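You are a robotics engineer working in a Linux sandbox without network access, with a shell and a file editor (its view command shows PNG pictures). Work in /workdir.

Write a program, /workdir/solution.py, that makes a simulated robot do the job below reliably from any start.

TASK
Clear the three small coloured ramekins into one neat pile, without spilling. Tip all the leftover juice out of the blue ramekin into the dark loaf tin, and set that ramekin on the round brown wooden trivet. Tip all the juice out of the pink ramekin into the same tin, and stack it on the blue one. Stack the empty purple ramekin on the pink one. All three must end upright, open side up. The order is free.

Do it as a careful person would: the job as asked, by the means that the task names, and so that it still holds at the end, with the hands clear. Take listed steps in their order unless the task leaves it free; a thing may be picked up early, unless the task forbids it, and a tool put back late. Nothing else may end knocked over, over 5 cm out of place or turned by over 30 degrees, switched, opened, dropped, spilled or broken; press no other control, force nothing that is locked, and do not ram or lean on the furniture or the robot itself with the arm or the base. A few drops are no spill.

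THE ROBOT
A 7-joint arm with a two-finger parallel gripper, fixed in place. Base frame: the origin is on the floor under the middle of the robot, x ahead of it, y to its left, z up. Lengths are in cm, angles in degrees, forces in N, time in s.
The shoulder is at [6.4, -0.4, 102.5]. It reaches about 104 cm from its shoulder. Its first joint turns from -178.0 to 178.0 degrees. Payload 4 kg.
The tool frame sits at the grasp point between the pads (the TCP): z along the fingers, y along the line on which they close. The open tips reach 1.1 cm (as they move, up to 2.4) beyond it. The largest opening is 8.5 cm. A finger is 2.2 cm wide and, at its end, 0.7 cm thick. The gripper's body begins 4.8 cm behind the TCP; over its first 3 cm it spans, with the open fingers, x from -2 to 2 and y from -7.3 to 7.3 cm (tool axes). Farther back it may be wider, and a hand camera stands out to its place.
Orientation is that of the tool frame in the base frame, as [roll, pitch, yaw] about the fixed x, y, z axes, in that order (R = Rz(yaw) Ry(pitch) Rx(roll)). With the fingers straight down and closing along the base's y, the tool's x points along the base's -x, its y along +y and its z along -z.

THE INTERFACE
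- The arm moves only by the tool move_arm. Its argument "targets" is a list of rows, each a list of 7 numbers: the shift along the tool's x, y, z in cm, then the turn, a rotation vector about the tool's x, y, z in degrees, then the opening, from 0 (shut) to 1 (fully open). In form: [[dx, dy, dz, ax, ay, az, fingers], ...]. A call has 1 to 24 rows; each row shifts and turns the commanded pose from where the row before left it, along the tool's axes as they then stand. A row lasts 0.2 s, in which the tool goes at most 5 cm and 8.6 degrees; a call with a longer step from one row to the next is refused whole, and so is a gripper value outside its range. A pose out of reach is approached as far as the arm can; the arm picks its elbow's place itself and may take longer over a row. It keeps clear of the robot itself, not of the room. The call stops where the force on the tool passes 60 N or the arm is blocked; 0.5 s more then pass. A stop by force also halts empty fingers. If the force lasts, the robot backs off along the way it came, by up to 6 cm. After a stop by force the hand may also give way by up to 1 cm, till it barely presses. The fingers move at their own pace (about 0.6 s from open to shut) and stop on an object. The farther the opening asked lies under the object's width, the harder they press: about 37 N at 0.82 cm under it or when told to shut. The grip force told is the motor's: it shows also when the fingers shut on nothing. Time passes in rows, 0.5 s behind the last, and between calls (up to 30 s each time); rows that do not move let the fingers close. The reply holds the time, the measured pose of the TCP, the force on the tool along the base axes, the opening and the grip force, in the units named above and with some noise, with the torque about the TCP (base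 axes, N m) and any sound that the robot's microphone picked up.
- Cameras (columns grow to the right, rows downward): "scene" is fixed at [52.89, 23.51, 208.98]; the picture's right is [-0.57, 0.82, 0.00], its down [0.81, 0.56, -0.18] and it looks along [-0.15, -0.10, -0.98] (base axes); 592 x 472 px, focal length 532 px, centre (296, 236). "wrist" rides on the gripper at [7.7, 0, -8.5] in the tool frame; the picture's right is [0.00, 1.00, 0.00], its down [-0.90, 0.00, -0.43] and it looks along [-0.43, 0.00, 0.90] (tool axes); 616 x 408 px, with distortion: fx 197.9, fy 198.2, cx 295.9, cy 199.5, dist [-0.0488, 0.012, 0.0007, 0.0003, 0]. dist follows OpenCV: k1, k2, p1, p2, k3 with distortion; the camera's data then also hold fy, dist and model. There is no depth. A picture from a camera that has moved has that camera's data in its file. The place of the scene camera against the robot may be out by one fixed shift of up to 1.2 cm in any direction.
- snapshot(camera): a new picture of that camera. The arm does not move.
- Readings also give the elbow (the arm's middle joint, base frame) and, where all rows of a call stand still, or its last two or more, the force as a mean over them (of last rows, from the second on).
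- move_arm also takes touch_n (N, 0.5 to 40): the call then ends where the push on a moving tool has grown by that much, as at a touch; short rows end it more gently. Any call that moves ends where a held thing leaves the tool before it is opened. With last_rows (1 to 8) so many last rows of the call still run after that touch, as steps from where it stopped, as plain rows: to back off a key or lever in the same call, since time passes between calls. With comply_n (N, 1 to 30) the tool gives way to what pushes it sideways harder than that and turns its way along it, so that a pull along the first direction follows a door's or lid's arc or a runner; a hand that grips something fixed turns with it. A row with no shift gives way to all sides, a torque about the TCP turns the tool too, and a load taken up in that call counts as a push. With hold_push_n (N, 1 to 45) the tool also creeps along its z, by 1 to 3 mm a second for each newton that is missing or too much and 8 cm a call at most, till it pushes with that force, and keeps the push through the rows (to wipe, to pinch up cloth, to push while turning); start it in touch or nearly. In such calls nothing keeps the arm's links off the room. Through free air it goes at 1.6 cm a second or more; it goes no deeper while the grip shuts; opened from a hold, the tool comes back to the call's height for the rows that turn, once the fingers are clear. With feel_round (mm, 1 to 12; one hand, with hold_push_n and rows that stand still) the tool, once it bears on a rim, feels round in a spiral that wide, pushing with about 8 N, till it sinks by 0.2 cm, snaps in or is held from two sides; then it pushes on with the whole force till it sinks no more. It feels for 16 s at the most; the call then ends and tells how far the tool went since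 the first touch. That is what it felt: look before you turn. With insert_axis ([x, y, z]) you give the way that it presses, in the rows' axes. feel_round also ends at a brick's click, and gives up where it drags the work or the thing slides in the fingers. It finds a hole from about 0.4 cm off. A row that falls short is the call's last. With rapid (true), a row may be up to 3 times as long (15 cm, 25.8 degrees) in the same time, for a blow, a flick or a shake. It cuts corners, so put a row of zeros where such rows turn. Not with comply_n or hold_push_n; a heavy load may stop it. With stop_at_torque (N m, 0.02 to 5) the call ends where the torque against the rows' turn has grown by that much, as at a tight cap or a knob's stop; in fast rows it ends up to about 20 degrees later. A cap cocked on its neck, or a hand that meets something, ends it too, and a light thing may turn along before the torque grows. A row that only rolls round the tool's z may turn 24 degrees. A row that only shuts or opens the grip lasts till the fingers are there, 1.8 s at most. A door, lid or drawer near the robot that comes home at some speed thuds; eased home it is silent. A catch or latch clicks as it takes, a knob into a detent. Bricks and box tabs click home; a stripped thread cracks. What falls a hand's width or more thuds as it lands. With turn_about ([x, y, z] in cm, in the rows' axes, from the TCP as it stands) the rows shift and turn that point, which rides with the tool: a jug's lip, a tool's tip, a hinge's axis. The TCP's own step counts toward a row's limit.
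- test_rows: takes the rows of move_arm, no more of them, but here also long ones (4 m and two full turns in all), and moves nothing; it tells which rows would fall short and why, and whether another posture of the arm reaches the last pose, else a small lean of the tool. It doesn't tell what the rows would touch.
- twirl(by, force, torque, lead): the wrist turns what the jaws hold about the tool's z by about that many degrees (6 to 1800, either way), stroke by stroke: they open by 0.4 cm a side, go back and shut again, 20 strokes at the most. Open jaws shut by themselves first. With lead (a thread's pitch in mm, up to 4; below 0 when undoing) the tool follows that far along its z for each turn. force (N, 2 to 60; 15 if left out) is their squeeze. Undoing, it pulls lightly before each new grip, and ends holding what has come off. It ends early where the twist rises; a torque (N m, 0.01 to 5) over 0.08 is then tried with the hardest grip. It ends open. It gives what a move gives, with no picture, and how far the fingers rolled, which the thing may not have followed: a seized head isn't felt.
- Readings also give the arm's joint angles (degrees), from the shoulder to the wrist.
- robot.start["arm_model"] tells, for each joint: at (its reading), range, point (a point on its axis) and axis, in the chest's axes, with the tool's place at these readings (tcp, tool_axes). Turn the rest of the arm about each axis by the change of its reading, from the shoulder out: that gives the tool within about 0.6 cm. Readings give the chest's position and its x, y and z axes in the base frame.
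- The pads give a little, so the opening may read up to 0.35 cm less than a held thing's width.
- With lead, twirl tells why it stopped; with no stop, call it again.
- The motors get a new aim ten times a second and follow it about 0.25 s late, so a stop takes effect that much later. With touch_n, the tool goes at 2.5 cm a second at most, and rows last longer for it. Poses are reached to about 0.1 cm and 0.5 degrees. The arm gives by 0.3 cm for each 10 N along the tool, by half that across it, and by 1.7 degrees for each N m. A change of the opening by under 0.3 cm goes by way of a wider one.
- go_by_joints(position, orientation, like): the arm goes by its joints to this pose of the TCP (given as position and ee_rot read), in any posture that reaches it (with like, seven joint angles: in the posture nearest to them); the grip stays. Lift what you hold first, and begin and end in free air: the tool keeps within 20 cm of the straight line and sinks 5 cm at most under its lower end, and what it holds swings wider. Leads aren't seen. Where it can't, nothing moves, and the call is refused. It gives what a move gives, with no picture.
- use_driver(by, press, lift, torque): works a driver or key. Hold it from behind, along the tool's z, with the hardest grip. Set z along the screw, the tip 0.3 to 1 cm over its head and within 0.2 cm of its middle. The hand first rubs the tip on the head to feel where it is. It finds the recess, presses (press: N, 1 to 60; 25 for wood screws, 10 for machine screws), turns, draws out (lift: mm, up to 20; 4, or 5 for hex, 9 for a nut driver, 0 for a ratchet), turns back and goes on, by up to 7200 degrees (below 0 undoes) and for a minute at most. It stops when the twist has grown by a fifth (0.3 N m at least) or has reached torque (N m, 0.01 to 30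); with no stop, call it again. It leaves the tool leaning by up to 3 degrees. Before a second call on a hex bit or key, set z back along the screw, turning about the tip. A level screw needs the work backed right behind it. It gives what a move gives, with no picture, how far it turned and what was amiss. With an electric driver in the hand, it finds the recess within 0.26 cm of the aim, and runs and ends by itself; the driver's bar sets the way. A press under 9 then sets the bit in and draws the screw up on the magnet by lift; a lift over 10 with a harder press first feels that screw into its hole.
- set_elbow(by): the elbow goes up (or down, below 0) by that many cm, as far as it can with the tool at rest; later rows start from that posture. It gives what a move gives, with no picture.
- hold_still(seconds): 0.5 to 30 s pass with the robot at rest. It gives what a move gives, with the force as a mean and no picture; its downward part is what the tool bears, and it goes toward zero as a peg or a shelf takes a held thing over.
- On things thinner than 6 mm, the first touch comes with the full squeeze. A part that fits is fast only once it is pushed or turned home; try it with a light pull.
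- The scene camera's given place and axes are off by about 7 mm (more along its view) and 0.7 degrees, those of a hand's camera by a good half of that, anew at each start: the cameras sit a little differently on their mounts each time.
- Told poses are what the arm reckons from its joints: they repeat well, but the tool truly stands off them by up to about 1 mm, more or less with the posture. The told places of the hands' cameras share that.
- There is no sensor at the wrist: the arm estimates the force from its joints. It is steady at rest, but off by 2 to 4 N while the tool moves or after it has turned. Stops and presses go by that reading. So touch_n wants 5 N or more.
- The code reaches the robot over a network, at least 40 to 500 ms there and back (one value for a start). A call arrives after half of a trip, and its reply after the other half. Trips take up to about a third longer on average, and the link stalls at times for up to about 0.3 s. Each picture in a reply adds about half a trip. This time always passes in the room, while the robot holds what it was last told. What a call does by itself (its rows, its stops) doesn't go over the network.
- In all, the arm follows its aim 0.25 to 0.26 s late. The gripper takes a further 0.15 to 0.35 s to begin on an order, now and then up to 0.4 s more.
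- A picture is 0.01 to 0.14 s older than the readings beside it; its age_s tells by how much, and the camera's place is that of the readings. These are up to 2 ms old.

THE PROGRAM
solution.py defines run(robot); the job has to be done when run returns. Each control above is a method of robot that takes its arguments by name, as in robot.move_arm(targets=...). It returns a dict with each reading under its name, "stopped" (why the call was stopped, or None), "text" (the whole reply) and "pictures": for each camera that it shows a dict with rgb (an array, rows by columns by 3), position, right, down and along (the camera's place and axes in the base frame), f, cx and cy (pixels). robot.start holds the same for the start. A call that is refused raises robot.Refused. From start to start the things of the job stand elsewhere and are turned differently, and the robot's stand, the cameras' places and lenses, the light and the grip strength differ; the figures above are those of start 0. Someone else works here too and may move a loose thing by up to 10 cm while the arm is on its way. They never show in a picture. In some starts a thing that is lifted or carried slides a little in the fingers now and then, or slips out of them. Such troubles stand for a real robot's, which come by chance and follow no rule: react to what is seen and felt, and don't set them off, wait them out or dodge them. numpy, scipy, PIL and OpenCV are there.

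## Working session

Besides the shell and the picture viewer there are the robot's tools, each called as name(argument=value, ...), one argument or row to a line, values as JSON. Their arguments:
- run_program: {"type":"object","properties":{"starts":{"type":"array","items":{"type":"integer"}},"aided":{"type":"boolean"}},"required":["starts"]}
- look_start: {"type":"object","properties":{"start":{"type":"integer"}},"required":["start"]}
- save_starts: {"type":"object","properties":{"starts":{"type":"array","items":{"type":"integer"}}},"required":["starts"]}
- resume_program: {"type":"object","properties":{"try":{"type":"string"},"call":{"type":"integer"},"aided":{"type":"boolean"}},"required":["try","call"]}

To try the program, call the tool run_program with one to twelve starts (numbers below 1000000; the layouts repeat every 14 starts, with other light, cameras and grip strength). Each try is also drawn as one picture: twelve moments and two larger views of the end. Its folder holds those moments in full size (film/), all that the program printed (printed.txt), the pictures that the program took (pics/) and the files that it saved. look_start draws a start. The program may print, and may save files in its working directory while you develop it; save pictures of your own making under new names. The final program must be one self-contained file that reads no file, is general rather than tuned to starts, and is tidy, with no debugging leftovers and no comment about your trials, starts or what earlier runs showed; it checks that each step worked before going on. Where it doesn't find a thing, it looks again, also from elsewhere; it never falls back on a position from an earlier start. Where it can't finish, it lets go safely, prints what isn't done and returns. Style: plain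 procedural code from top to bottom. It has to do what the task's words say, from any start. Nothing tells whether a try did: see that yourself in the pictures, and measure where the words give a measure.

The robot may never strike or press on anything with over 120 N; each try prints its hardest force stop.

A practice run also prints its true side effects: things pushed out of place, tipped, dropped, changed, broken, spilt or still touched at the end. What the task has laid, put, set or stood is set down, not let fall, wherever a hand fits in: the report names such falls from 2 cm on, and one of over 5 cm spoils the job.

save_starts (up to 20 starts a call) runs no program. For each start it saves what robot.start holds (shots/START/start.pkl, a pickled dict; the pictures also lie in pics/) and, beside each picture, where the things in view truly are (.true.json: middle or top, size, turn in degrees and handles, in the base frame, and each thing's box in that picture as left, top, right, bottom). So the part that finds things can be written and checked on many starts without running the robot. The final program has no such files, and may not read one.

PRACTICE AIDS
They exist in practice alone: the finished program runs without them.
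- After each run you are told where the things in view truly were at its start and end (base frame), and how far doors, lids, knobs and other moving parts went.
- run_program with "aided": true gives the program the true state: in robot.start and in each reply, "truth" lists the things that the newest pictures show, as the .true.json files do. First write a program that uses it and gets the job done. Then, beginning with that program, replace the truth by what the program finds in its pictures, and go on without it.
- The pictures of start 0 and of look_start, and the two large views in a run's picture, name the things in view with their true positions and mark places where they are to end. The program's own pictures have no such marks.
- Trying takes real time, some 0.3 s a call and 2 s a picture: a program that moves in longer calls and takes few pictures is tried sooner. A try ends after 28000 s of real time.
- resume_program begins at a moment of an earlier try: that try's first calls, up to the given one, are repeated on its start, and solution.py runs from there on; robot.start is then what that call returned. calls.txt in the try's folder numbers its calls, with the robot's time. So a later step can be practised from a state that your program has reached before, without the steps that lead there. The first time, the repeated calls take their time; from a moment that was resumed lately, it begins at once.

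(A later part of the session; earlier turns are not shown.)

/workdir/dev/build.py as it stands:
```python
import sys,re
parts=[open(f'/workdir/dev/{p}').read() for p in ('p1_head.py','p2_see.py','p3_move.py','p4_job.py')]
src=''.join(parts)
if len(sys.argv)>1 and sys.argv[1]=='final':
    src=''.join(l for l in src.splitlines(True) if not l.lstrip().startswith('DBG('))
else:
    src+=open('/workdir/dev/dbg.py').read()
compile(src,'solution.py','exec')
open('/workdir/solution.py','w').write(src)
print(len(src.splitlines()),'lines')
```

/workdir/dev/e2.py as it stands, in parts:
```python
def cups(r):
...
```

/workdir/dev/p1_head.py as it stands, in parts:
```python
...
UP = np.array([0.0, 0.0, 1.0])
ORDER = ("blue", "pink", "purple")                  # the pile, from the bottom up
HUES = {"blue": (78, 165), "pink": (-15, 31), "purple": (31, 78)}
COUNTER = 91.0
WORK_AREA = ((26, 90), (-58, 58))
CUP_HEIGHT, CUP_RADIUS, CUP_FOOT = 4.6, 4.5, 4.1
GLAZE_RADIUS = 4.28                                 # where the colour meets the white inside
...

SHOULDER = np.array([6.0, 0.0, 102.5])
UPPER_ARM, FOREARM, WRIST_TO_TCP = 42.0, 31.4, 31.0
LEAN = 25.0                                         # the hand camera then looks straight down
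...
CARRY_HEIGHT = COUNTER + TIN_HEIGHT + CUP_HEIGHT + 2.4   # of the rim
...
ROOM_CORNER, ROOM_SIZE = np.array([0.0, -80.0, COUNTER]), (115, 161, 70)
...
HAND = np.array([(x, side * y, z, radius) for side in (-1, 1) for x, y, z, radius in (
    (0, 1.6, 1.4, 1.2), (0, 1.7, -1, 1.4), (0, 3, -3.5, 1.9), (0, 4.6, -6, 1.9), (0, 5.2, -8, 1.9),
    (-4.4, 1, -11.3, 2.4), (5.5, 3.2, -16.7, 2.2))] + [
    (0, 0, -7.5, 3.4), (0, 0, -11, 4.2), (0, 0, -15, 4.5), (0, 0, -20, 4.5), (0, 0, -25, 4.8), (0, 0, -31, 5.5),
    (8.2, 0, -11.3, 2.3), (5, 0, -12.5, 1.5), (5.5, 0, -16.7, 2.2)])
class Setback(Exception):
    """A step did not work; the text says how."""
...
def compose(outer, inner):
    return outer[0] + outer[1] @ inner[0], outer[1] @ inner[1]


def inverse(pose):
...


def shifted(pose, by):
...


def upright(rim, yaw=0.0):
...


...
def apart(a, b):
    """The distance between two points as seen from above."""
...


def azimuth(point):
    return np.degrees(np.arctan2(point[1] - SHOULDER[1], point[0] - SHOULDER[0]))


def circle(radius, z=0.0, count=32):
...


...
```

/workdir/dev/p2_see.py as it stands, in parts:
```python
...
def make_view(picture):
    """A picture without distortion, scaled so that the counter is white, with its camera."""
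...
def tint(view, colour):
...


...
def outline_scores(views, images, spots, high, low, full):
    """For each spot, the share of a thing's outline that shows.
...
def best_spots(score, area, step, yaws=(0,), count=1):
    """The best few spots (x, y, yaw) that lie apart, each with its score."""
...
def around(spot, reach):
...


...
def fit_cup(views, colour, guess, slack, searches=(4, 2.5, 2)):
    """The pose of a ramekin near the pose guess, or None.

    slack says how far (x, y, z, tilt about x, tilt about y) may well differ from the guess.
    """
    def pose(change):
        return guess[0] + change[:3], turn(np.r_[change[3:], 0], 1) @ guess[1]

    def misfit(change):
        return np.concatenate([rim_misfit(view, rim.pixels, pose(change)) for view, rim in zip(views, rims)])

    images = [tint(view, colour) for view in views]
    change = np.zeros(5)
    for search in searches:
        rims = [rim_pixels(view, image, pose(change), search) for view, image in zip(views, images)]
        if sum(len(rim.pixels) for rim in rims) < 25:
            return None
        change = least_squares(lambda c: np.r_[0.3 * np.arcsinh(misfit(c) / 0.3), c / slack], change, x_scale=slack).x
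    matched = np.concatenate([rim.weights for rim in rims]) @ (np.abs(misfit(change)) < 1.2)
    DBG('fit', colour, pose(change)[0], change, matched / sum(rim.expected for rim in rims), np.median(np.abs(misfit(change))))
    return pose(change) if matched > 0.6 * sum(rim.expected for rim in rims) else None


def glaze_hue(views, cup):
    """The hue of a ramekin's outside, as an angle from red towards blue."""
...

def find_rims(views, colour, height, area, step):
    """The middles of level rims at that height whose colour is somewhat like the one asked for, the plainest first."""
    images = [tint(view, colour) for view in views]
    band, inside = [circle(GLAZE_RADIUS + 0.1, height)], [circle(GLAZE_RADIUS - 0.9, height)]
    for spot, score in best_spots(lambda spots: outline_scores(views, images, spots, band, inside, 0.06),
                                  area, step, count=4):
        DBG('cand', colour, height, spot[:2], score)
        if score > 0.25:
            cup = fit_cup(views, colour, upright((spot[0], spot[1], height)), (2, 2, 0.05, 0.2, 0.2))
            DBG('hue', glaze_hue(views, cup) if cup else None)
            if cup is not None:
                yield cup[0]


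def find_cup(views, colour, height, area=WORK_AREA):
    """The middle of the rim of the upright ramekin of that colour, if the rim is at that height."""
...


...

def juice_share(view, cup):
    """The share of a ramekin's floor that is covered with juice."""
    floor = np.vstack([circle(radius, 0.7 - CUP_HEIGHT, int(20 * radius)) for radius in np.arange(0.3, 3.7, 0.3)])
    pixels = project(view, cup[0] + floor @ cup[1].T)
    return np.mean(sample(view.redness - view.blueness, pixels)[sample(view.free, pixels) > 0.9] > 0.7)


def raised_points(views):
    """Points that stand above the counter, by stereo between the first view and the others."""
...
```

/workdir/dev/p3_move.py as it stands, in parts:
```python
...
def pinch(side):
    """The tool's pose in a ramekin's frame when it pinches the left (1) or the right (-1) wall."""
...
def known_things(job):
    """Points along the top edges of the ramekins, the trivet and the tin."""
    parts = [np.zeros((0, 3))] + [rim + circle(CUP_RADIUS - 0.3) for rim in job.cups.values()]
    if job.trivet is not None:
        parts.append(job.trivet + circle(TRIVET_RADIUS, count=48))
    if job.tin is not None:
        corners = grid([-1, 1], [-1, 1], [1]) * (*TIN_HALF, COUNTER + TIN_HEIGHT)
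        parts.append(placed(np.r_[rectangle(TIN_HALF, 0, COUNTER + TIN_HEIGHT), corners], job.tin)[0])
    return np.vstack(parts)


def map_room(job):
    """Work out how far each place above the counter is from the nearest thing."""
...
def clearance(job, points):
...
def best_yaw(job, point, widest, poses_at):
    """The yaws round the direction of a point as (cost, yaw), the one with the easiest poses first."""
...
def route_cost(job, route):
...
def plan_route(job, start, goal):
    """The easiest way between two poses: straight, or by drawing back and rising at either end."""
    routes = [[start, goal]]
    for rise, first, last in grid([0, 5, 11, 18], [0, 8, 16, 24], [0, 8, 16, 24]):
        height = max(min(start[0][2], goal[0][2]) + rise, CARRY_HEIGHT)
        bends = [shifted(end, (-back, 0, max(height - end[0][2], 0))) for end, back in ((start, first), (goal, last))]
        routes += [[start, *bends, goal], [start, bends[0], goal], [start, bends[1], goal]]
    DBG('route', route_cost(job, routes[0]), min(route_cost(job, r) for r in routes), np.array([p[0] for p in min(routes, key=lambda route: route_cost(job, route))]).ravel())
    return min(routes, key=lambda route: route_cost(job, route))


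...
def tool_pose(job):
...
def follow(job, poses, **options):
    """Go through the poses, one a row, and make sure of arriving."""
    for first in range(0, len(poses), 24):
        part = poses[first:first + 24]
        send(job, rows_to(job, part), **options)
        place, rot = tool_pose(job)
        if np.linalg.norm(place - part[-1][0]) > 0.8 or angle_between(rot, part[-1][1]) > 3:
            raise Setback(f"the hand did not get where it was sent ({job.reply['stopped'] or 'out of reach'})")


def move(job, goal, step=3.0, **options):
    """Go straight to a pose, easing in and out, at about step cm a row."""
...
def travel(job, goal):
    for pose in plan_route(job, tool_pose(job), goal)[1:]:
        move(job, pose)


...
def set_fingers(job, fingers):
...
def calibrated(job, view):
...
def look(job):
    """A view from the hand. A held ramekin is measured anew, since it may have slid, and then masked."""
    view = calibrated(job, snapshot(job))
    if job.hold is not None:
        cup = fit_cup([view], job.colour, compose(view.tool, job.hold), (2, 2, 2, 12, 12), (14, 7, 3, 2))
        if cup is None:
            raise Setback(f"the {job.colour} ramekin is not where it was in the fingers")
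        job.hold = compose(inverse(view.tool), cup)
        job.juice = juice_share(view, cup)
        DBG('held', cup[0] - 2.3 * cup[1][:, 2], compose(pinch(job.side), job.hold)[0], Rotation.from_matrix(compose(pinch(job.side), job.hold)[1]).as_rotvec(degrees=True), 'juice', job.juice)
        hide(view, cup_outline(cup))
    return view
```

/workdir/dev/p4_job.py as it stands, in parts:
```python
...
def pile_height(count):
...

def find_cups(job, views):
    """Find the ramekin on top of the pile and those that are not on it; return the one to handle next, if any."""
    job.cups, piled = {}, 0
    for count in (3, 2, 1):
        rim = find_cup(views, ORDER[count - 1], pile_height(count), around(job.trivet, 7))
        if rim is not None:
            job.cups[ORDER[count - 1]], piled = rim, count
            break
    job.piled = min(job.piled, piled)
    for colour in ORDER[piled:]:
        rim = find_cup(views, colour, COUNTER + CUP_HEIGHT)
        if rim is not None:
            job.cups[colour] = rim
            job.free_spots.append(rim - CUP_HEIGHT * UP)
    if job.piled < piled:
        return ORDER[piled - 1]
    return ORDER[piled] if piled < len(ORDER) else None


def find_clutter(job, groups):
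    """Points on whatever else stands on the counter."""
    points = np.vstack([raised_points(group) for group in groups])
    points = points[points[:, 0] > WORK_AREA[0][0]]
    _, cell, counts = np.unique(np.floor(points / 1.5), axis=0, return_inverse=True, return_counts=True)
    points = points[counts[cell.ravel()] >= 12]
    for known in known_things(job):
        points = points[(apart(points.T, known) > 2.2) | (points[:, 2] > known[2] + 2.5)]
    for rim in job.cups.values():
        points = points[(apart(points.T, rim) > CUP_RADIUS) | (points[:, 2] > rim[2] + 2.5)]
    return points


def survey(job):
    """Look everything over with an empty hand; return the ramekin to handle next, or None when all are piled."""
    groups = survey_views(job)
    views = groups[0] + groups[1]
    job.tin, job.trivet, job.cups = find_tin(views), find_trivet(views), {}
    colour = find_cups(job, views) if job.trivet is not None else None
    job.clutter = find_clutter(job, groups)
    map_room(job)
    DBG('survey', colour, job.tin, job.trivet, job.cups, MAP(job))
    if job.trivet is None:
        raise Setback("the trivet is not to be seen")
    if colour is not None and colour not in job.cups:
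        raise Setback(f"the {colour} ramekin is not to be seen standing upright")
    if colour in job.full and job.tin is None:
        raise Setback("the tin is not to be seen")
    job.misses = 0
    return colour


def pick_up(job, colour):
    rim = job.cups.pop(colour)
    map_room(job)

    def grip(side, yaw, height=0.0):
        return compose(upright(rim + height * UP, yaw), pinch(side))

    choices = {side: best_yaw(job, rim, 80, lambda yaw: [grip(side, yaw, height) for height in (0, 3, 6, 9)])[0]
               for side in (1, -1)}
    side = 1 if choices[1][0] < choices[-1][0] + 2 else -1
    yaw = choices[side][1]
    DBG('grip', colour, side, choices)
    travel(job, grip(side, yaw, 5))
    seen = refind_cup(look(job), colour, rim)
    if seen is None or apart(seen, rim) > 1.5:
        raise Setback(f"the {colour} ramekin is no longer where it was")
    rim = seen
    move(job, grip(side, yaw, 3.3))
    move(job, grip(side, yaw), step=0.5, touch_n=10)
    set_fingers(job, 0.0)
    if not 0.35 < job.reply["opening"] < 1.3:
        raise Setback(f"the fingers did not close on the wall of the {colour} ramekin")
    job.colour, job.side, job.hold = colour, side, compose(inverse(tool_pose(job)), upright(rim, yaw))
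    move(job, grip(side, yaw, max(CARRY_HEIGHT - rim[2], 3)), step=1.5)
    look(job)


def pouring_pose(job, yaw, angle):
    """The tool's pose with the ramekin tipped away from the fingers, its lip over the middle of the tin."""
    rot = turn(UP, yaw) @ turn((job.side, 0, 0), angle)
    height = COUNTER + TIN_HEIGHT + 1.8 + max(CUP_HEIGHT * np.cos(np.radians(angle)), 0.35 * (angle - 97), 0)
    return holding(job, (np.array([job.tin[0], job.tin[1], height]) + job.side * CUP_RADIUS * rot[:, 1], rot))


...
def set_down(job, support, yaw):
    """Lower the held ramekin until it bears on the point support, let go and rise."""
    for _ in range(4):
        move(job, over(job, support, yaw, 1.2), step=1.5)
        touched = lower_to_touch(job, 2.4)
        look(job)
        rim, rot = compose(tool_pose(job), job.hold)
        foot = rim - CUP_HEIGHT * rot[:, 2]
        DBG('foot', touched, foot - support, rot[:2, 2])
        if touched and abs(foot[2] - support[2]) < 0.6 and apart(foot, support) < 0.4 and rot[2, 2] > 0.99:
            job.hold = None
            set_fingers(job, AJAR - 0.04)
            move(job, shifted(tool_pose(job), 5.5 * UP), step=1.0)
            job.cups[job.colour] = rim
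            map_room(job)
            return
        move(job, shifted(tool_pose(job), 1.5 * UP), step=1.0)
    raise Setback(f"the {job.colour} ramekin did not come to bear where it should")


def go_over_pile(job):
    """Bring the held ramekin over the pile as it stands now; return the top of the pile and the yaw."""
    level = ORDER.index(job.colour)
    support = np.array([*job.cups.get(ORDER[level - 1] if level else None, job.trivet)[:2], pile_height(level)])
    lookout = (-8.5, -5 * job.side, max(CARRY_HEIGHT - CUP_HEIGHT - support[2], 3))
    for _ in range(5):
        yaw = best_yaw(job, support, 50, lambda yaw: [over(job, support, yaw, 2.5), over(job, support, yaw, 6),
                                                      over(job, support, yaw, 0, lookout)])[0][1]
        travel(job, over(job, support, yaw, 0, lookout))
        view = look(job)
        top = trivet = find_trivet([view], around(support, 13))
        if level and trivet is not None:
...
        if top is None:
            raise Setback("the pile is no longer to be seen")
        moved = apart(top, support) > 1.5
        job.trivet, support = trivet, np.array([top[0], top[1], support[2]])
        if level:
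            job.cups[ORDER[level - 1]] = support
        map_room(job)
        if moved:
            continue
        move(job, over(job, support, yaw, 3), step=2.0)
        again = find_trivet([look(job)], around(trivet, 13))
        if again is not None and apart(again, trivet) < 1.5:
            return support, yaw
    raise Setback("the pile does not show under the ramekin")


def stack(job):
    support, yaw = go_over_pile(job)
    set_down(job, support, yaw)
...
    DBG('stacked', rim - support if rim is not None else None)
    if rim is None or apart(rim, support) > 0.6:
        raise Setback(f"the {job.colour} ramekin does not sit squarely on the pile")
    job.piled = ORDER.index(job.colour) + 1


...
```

View /workdir/pics/z.png

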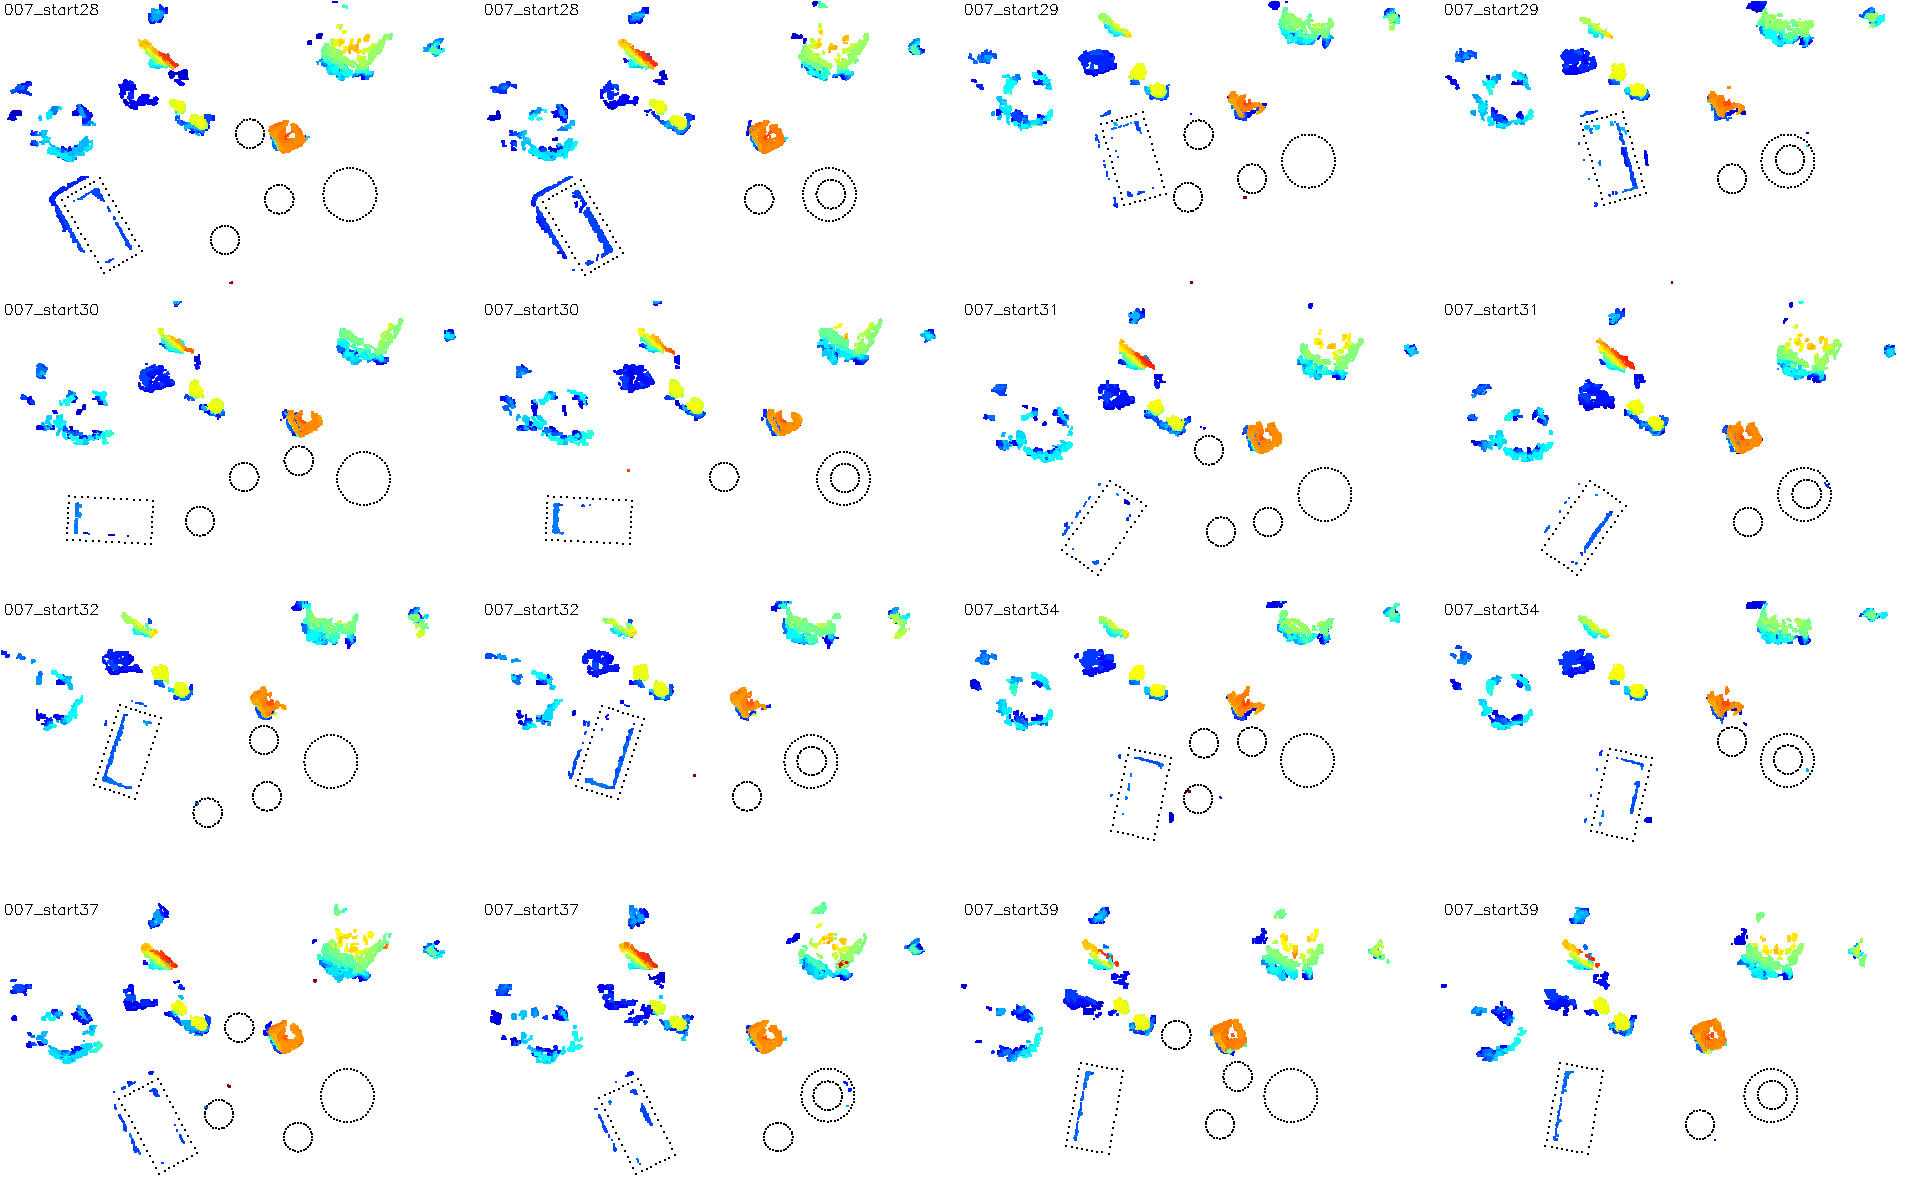

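```bash
cd /workdir/dev; python3 - <<'E'
t=open('p2_see.py').read()
a=t.index("def find_rims"); b=t.index("def juice_share")
t=t[:a]+'''def find_cup(views, colour, height, area=WORK_AREA, level=True):
    """The pose of the ramekin of that colour whose rim is at that height (only roughly, if not level), or None."""
    images = [tint(view, colour) for view in views]
    band, inside = [circle(GLAZE_RADIUS + 0.1, height)], [circle(GLAZE_RADIUS - 0.9, height)]
    slack, searches = (STANDING, (4, 2.5, 2)) if level else (LOOSE, (7, 6, 4, 3, 2))
    for spot, score in best_spots(lambda spots: outline_scores(views, images, spots, band, inside, 0.06),
                                  area, 0.5, count=4):
        DBG('cand', colour, height, spot[:2], score)
        if score > 0.25:
            cup = fit_cup(views, colour, upright((spot[0], spot[1], height)), slack, searches)
            DBG('hue', glaze_hue(views, cup) if cup else None)
            if cup is not None and HUES[colour][0] < glaze_hue(views, cup) < HUES[colour][1]:
                return cup
    return None


def refind_cup(view, colour, cup, slack=STANDING):
    """The pose of a ramekin that should be within a few cm of the pose cup, from one close view, or None."""
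    band, inside = ([circle(radius) @ cup[1].T + cup[0][2] * UP] for radius in (GLAZE_RADIUS + 0.1, GLAZE_RADIUS - 0.5))
    spot = best_spots(lambda spots: outline_scores([view], [tint(view, colour)], spots, band, inside, 0.1),
                      around(cup[0], 3), 0.2)[0][0]
    return fit_cup([view], colour, (np.array([spot[0], spot[1], cup[0][2]]), cup[1]), slack)


'''+t[b:]
t=t.replace('''    """The pose of a ramekin near the pose guess, or None.

    slack says how far (x, y, z, tilt about x, tilt about y) may well differ from the guess.
    """''','''    """The pose of a ramekin near the pose guess, or None."""''')
t+='''

def without_specks(points):
    """Those of the points that form lumps of some size."""
    points = points[((points > ROOM_CORNER) & (points < ROOM_CORNER + ROOM_SIZE)).all(1)]
    cells = tuple(((points - ROOM_CORNER) / 1.5).astype(int).T)
    counts = np.zeros(ROOM_SIZE, int)
    np.add.at(counts, cells, 1)
    lumps = ndimage.label(counts >= 10, np.ones((3, 3, 3)))[0]
    return points[(lumps[cells] > 0) & (np.bincount(lumps.ravel())[lumps[cells]] >= 6)]
'''
open('p2_see.py','w').write(t)
h=open('p1_head.py').read()
h=h.replace('''
SHOULDER =''','''
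# How far a ramekin's x, y, z and its tilts about x and y may well differ from a guess.
STANDING, LOOSE = (2, 2, 0.05, 0.2, 0.2), (2, 2, 2, 15, 15)

SHOULDER =''')
h=h.replace('''def azimuth''','''def tilt(cup):
    return np.degrees(np.arccos(min(cup[1][2, 2], 1)))


def foot(cup):
    return cup[0] - CUP_HEIGHT * cup[1][:, 2]


def azimuth''')
open('p1_head.py','w').write(h)
t=open('p3_move.py').read()
t=t.replace("[rim + circle(CUP_RADIUS - 0.3) for rim in job.cups.values()]","[rim + circle(CUP_RADIUS - 0.3) @ rot.T for rim, rot in job.cups.values()]")
t=t.replace("(2, 2, 2, 12, 12), (14, 7, 3, 2)","LOOSE, (14, 7, 3, 2)")
t=t.replace('''    DBG('route', route_cost(job, routes[0]), min(route_cost(job, r) for r in routes), np.array([p[0] for p in min(routes, key=lambda route: route_cost(job, route))]).ravel())
''','')
t=t.replace('''    for pose in plan_route(job, tool_pose(job), goal)[1:]:
''','''    route = plan_route(job, tool_pose(job), goal)
    DBG('route', route_cost(job, route[::len(route) - 1]), route_cost(job, route), np.array([p[0] for p in route]).ravel())
    for pose in route[1:]:
''')
t=t.replace('''        part = poses[first:first + 24]
''','''        part = poses[first:first + 24]
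        DBG('gap', GAP(job, part))
''')
open('p3_move.py','w').write(t)
open('dbg.py','a').write('''def GAP(job, poses):
    if job.room is None: return 9.0
    places, rots = (np.array(part) for part in zip(*poses))
    g = clearance(job, places[:, None] + HAND[:, :3] @ rots.transpose(0, 2, 1)) - HAND[:, 3]
    return float(g.min()), int(g.min(0).argmin())
''')
t=open('p4_job.py').read()
a=t.index("def find_cups"); b=t.index("def survey(")
t=t[:a]+'''def find_cups(job, views):
    """Find the ramekin on top of the pile and those that are not on it; return the one to handle next, if any."""
    piled = 0
    for count in (3, 2, 1):
        cup = find_cup(views, ORDER[count - 1], pile_height(count), around(job.trivet, 7))
        if cup is not None:
            job.cups[ORDER[count - 1]], piled = cup, count
            break
    for colour in ORDER[piled:]:
        cup = find_cup(views, colour, COUNTER + CUP_HEIGHT)
        if cup is not None:
            job.cups[colour] = cup
            job.free_spots.append(foot(cup))
    if job.piled < piled:
        return ORDER[piled - 1]
    if piled == len(ORDER):
        return None
    colour = ORDER[piled]
    for height in np.arange(COUNTER + CUP_HEIGHT + 1, pile_height(3) + 1, 1.5):
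        if colour not in job.cups and (cup := find_cup(views, colour, height, level=False)) is not None:
            job.cups[colour] = cup
    return colour


def find_clutter(job, groups):
    """Points on whatever else stands on the counter."""
    points = without_specks(np.vstack([raised_points(group) for group in groups]))
    points = points[points[:, 0] > WORK_AREA[0][0]]
    for known in known_things(job):
        points = points[(apart(points.T, known) > 2.2) | (points[:, 2] > known[2] + 2.5)]
    for rim, _ in job.cups.values():
        points = points[(apart(points.T, rim) > CUP_RADIUS) | (points[:, 2] > rim[2] + 2.5)]
    return points


'''+t[b:]
a=t.index("def pick_up"); b=t.index("def pouring_pose")
t=t[:a]+'''def pick_up(job, colour):
    cup = job.cups.pop(colour)
    job.piled = min(job.piled, ORDER.index(colour))
    map_room(job)

    def grip(side, yaw, gap=0.0):
        return compose(compose(cup, upright(gap * UP, yaw)), pinch(side))

    choices = {side: best_yaw(job, cup[0], 80, lambda yaw: [grip(side, yaw, gap) for gap in (0, 3, 6, 9)])[0]
               for side in (1, -1)}
    side = 1 if choices[1][0] < choices[-1][0] + 2 else -1
    yaw = choices[side][1]
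    DBG('grip', colour, side, choices)
    travel(job, grip(side, yaw, 5))
    seen = refind_cup(look(job), colour, cup)
    if seen is None or apart(seen[0], cup[0]) > 1.5:
        raise Setback(f"the {colour} ramekin is no longer where it was")
    cup = seen
    move(job, grip(side, yaw, 3.3))
    move(job, grip(side, yaw), step=0.5, touch_n=10)
    seen = refind_cup(look(job), colour, cup)
    if seen is None or apart(seen[0], cup[0]) > 0.6:
        raise Setback(f"the wall of the {colour} ramekin is not between the fingers")
    set_fingers(job, 0.0)
    if not 0.35 < job.reply["opening"] < 1.3:
        raise Setback(f"the fingers did not close on the wall of the {colour} ramekin")
    job.colour, job.side = colour, side
    job.hold = compose(inverse(tool_pose(job)), compose(cup, upright((0, 0, 0), yaw)))
    move(job, shifted(tool_pose(job), max(CARRY_HEIGHT - cup[0][2], 3) * UP), step=1.5)
    look(job)


'''+t[b:]
t=t.replace('''        rim, rot = compose(tool_pose(job), job.hold)
        foot = rim - CUP_HEIGHT * rot[:, 2]
        DBG('foot', touched, foot - support, rot[:2, 2])
        if touched and abs(foot[2] - support[2]) < 0.6 and apart(foot, support) < 0.4 and rot[2, 2] > 0.99:''','''        cup = compose(tool_pose(job), job.hold)
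        DBG('foot', touched, foot(cup) - support, tilt(cup))
        if touched and abs(foot(cup)[2] - support[2]) < 0.6 and apart(foot(cup), support) < 0.4 and tilt(cup) < 7:''').replace("job.cups[job.colour] = rim","job.cups[job.colour] = cup")
t=t.replace('''    support = np.array([*job.cups.get(ORDER[level - 1] if level else None, job.trivet)[:2], pile_height(level)])
''','''    support = job.trivet + level * CUP_HEIGHT * UP
''')
t=t.replace('''            top = refind_cup(view, ORDER[level - 1], trivet + level * CUP_HEIGHT * UP)
''','''            cup = refind_cup(view, ORDER[level - 1], upright(trivet + level * CUP_HEIGHT * UP))
            top = None if cup is None else cup[0]
''').replace("moved = apart(top, support) > 1.5","moved = apart(top, support) > 2").replace("job.cups[ORDER[level - 1]] = support","job.cups[ORDER[level - 1]] = upright(support)")
t=t.replace('''    rim = refind_cup(look(job), job.colour, support + CUP_HEIGHT * UP)
    DBG('stacked', rim - support if rim is not None else None)
    if rim is None or apart(rim, support) > 0.6:''','''    cup = refind_cup(look(job), job.colour, upright(support + CUP_HEIGHT * UP))
    DBG('stacked', cup[0] - support if cup is not None else None)
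    if cup is None or apart(cup[0], support) > 0.6:''')
t=t.replace("DBG('survey', colour, job.tin, job.trivet, job.cups, MAP(job))","DBG('survey', colour, job.tin, job.trivet, {k: (v[0], tilt(v)) for k, v in job.cups.items()}, MAP(job))")
t=t.replace("is not to be seen standing upright","is not to be seen with its open side up")
open('p4_job.py','w').write(t)
E
python3 build.py
cat > rp.py <<'E'
import pickle,sys,glob,time,os
import numpy as np,cv2
src=''.join(open(f'/workdir/dev/{p}').read() for p in ('p1_head.py','p2_see.py','p3_move.py','p4_job.py'))
exec(src)
from mont import mont
np.set_printoptions(precision=2,suppress=True,linewidth=200)
LOGS=[]
def DBG(*a): LOGS.append(' '.join(f'{x:.2f}' if isinstance(x,float) else str(x) for x in a))
def MAP(j): return ''
def load(d):
    out=[]
    with open(d+'/pics.pkl','rb') as f:
        while True:
            try: out.append(pickle.load(f))
            except EOFError: break
    sh=next((p['shift'] for p in out if p['shift'] is not None),np.zeros(3))
    for p in out: p['shift']=sh
    return out
def view_of(p):
    pic=dict(p['pic']); pic['rgb']=cv2.imdecode(pic['rgb'],-1)
    v=make_view(pic); v.tool,v.opening=p['tool'],p['opening']
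    return calibrated(SimpleNamespace(camera_shift=p['shift']),v)
def surveys(P):
    idx=[i for i,p in enumerate(P) if p['opening']>8]
    return [idx[k:k+6] for k in range(0,len(idx),6)]
def show(v): return np.clip(np.maximum(v.rgb[:,:,::-1],0)**0.7*200,0,255).astype(np.uint8).copy()
E
cat > t5.py <<'E'
from rp import *
for d in sorted(glob.glob('../runs/007*')):
    P=load(d); S=surveys(P)
    for k in (0,1):
        V=[view_of(P[i]) for i in S[k]]
        pts=without_specks(np.vstack([raised_points(V[:3]),raised_points(V[3:])]))
        hi=pts[(pts[:,0]<64)&(pts[:,0]>26)&(pts[:,2]>101)&(pts[:,1]<40)]
        print(d[-7:],k,len(pts),len(hi),hi.mean(0) if len(hi) else '',end='; ')
    errs=[]
    for i,p in enumerate(P):
        if p['hold'] is None and p['opening']<3:
            v=view_of(p); T=[t for t in p['truth'] if t['name']=='ramekin']
            c=max([t for t in T if apart(t['centre'],p['tool'][0])<5.5],key=lambda t:t['centre'][2],default=None)
            if c is None: continue
            rim=np.array(c['centre'])+[0,0,2.3]
            col=ORDER[T.index(c)] if len(T)==3 else None
            if col is None: continue
            f=refind_cup(v,col,upright(rim+[0.8,-0.9,0])); errs.append(round(apart(f[0],rim),2) if f else None)
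    print([float(e) if e is not None else e for e in errs])
E
python3 t5.py
```

```text
890 lines
start28 0 32671 0 ; start28 1 32607 0 ; [0.16, 0.08, 0.15, 0.15, 0.16, 0.2]
start29 0 27990 0 ; start29 1 31062 0 ; [0.13, 0.13, 0.11, 0.16, 0.14, 0.13]
start30 0 26134 0 ; start30 1 27249 0 ; [0.1, 0.11, 0.04, 0.11, 0.08, 0.13]
start31 0 29087 0 ; start31 1 30729 0 ; [0.08, 0.09, 0.05, 0.09, None, 0.08, 0.11]
start32 0 30119 0 ; start32 1 29899 0 ; [0.04, 0.04, 0.05, 0.11, 0.07, 0.04, 0.07]
start34 0 27480 0 ; start34 1 27326 0 ; [0.09, 0.11, 0.23, 0.13, 0.16, 0.18]
start37 0 29828 0 ; start37 1 30295 0 ; [0.09, 0.11, 0.03, 0.14, 0.05, 0.17]
start39 0 30766 0 ; start39 1 29509 0 ; [0.08, 0.07, 0.04, 0.08, 0.01, 0.05]
start41 0 25939 0 ; start41 1 26482 0 ; [0.03, 0.11, 0.05, 0.08, 0.06, 0.06, 0.02, 0.12]
```

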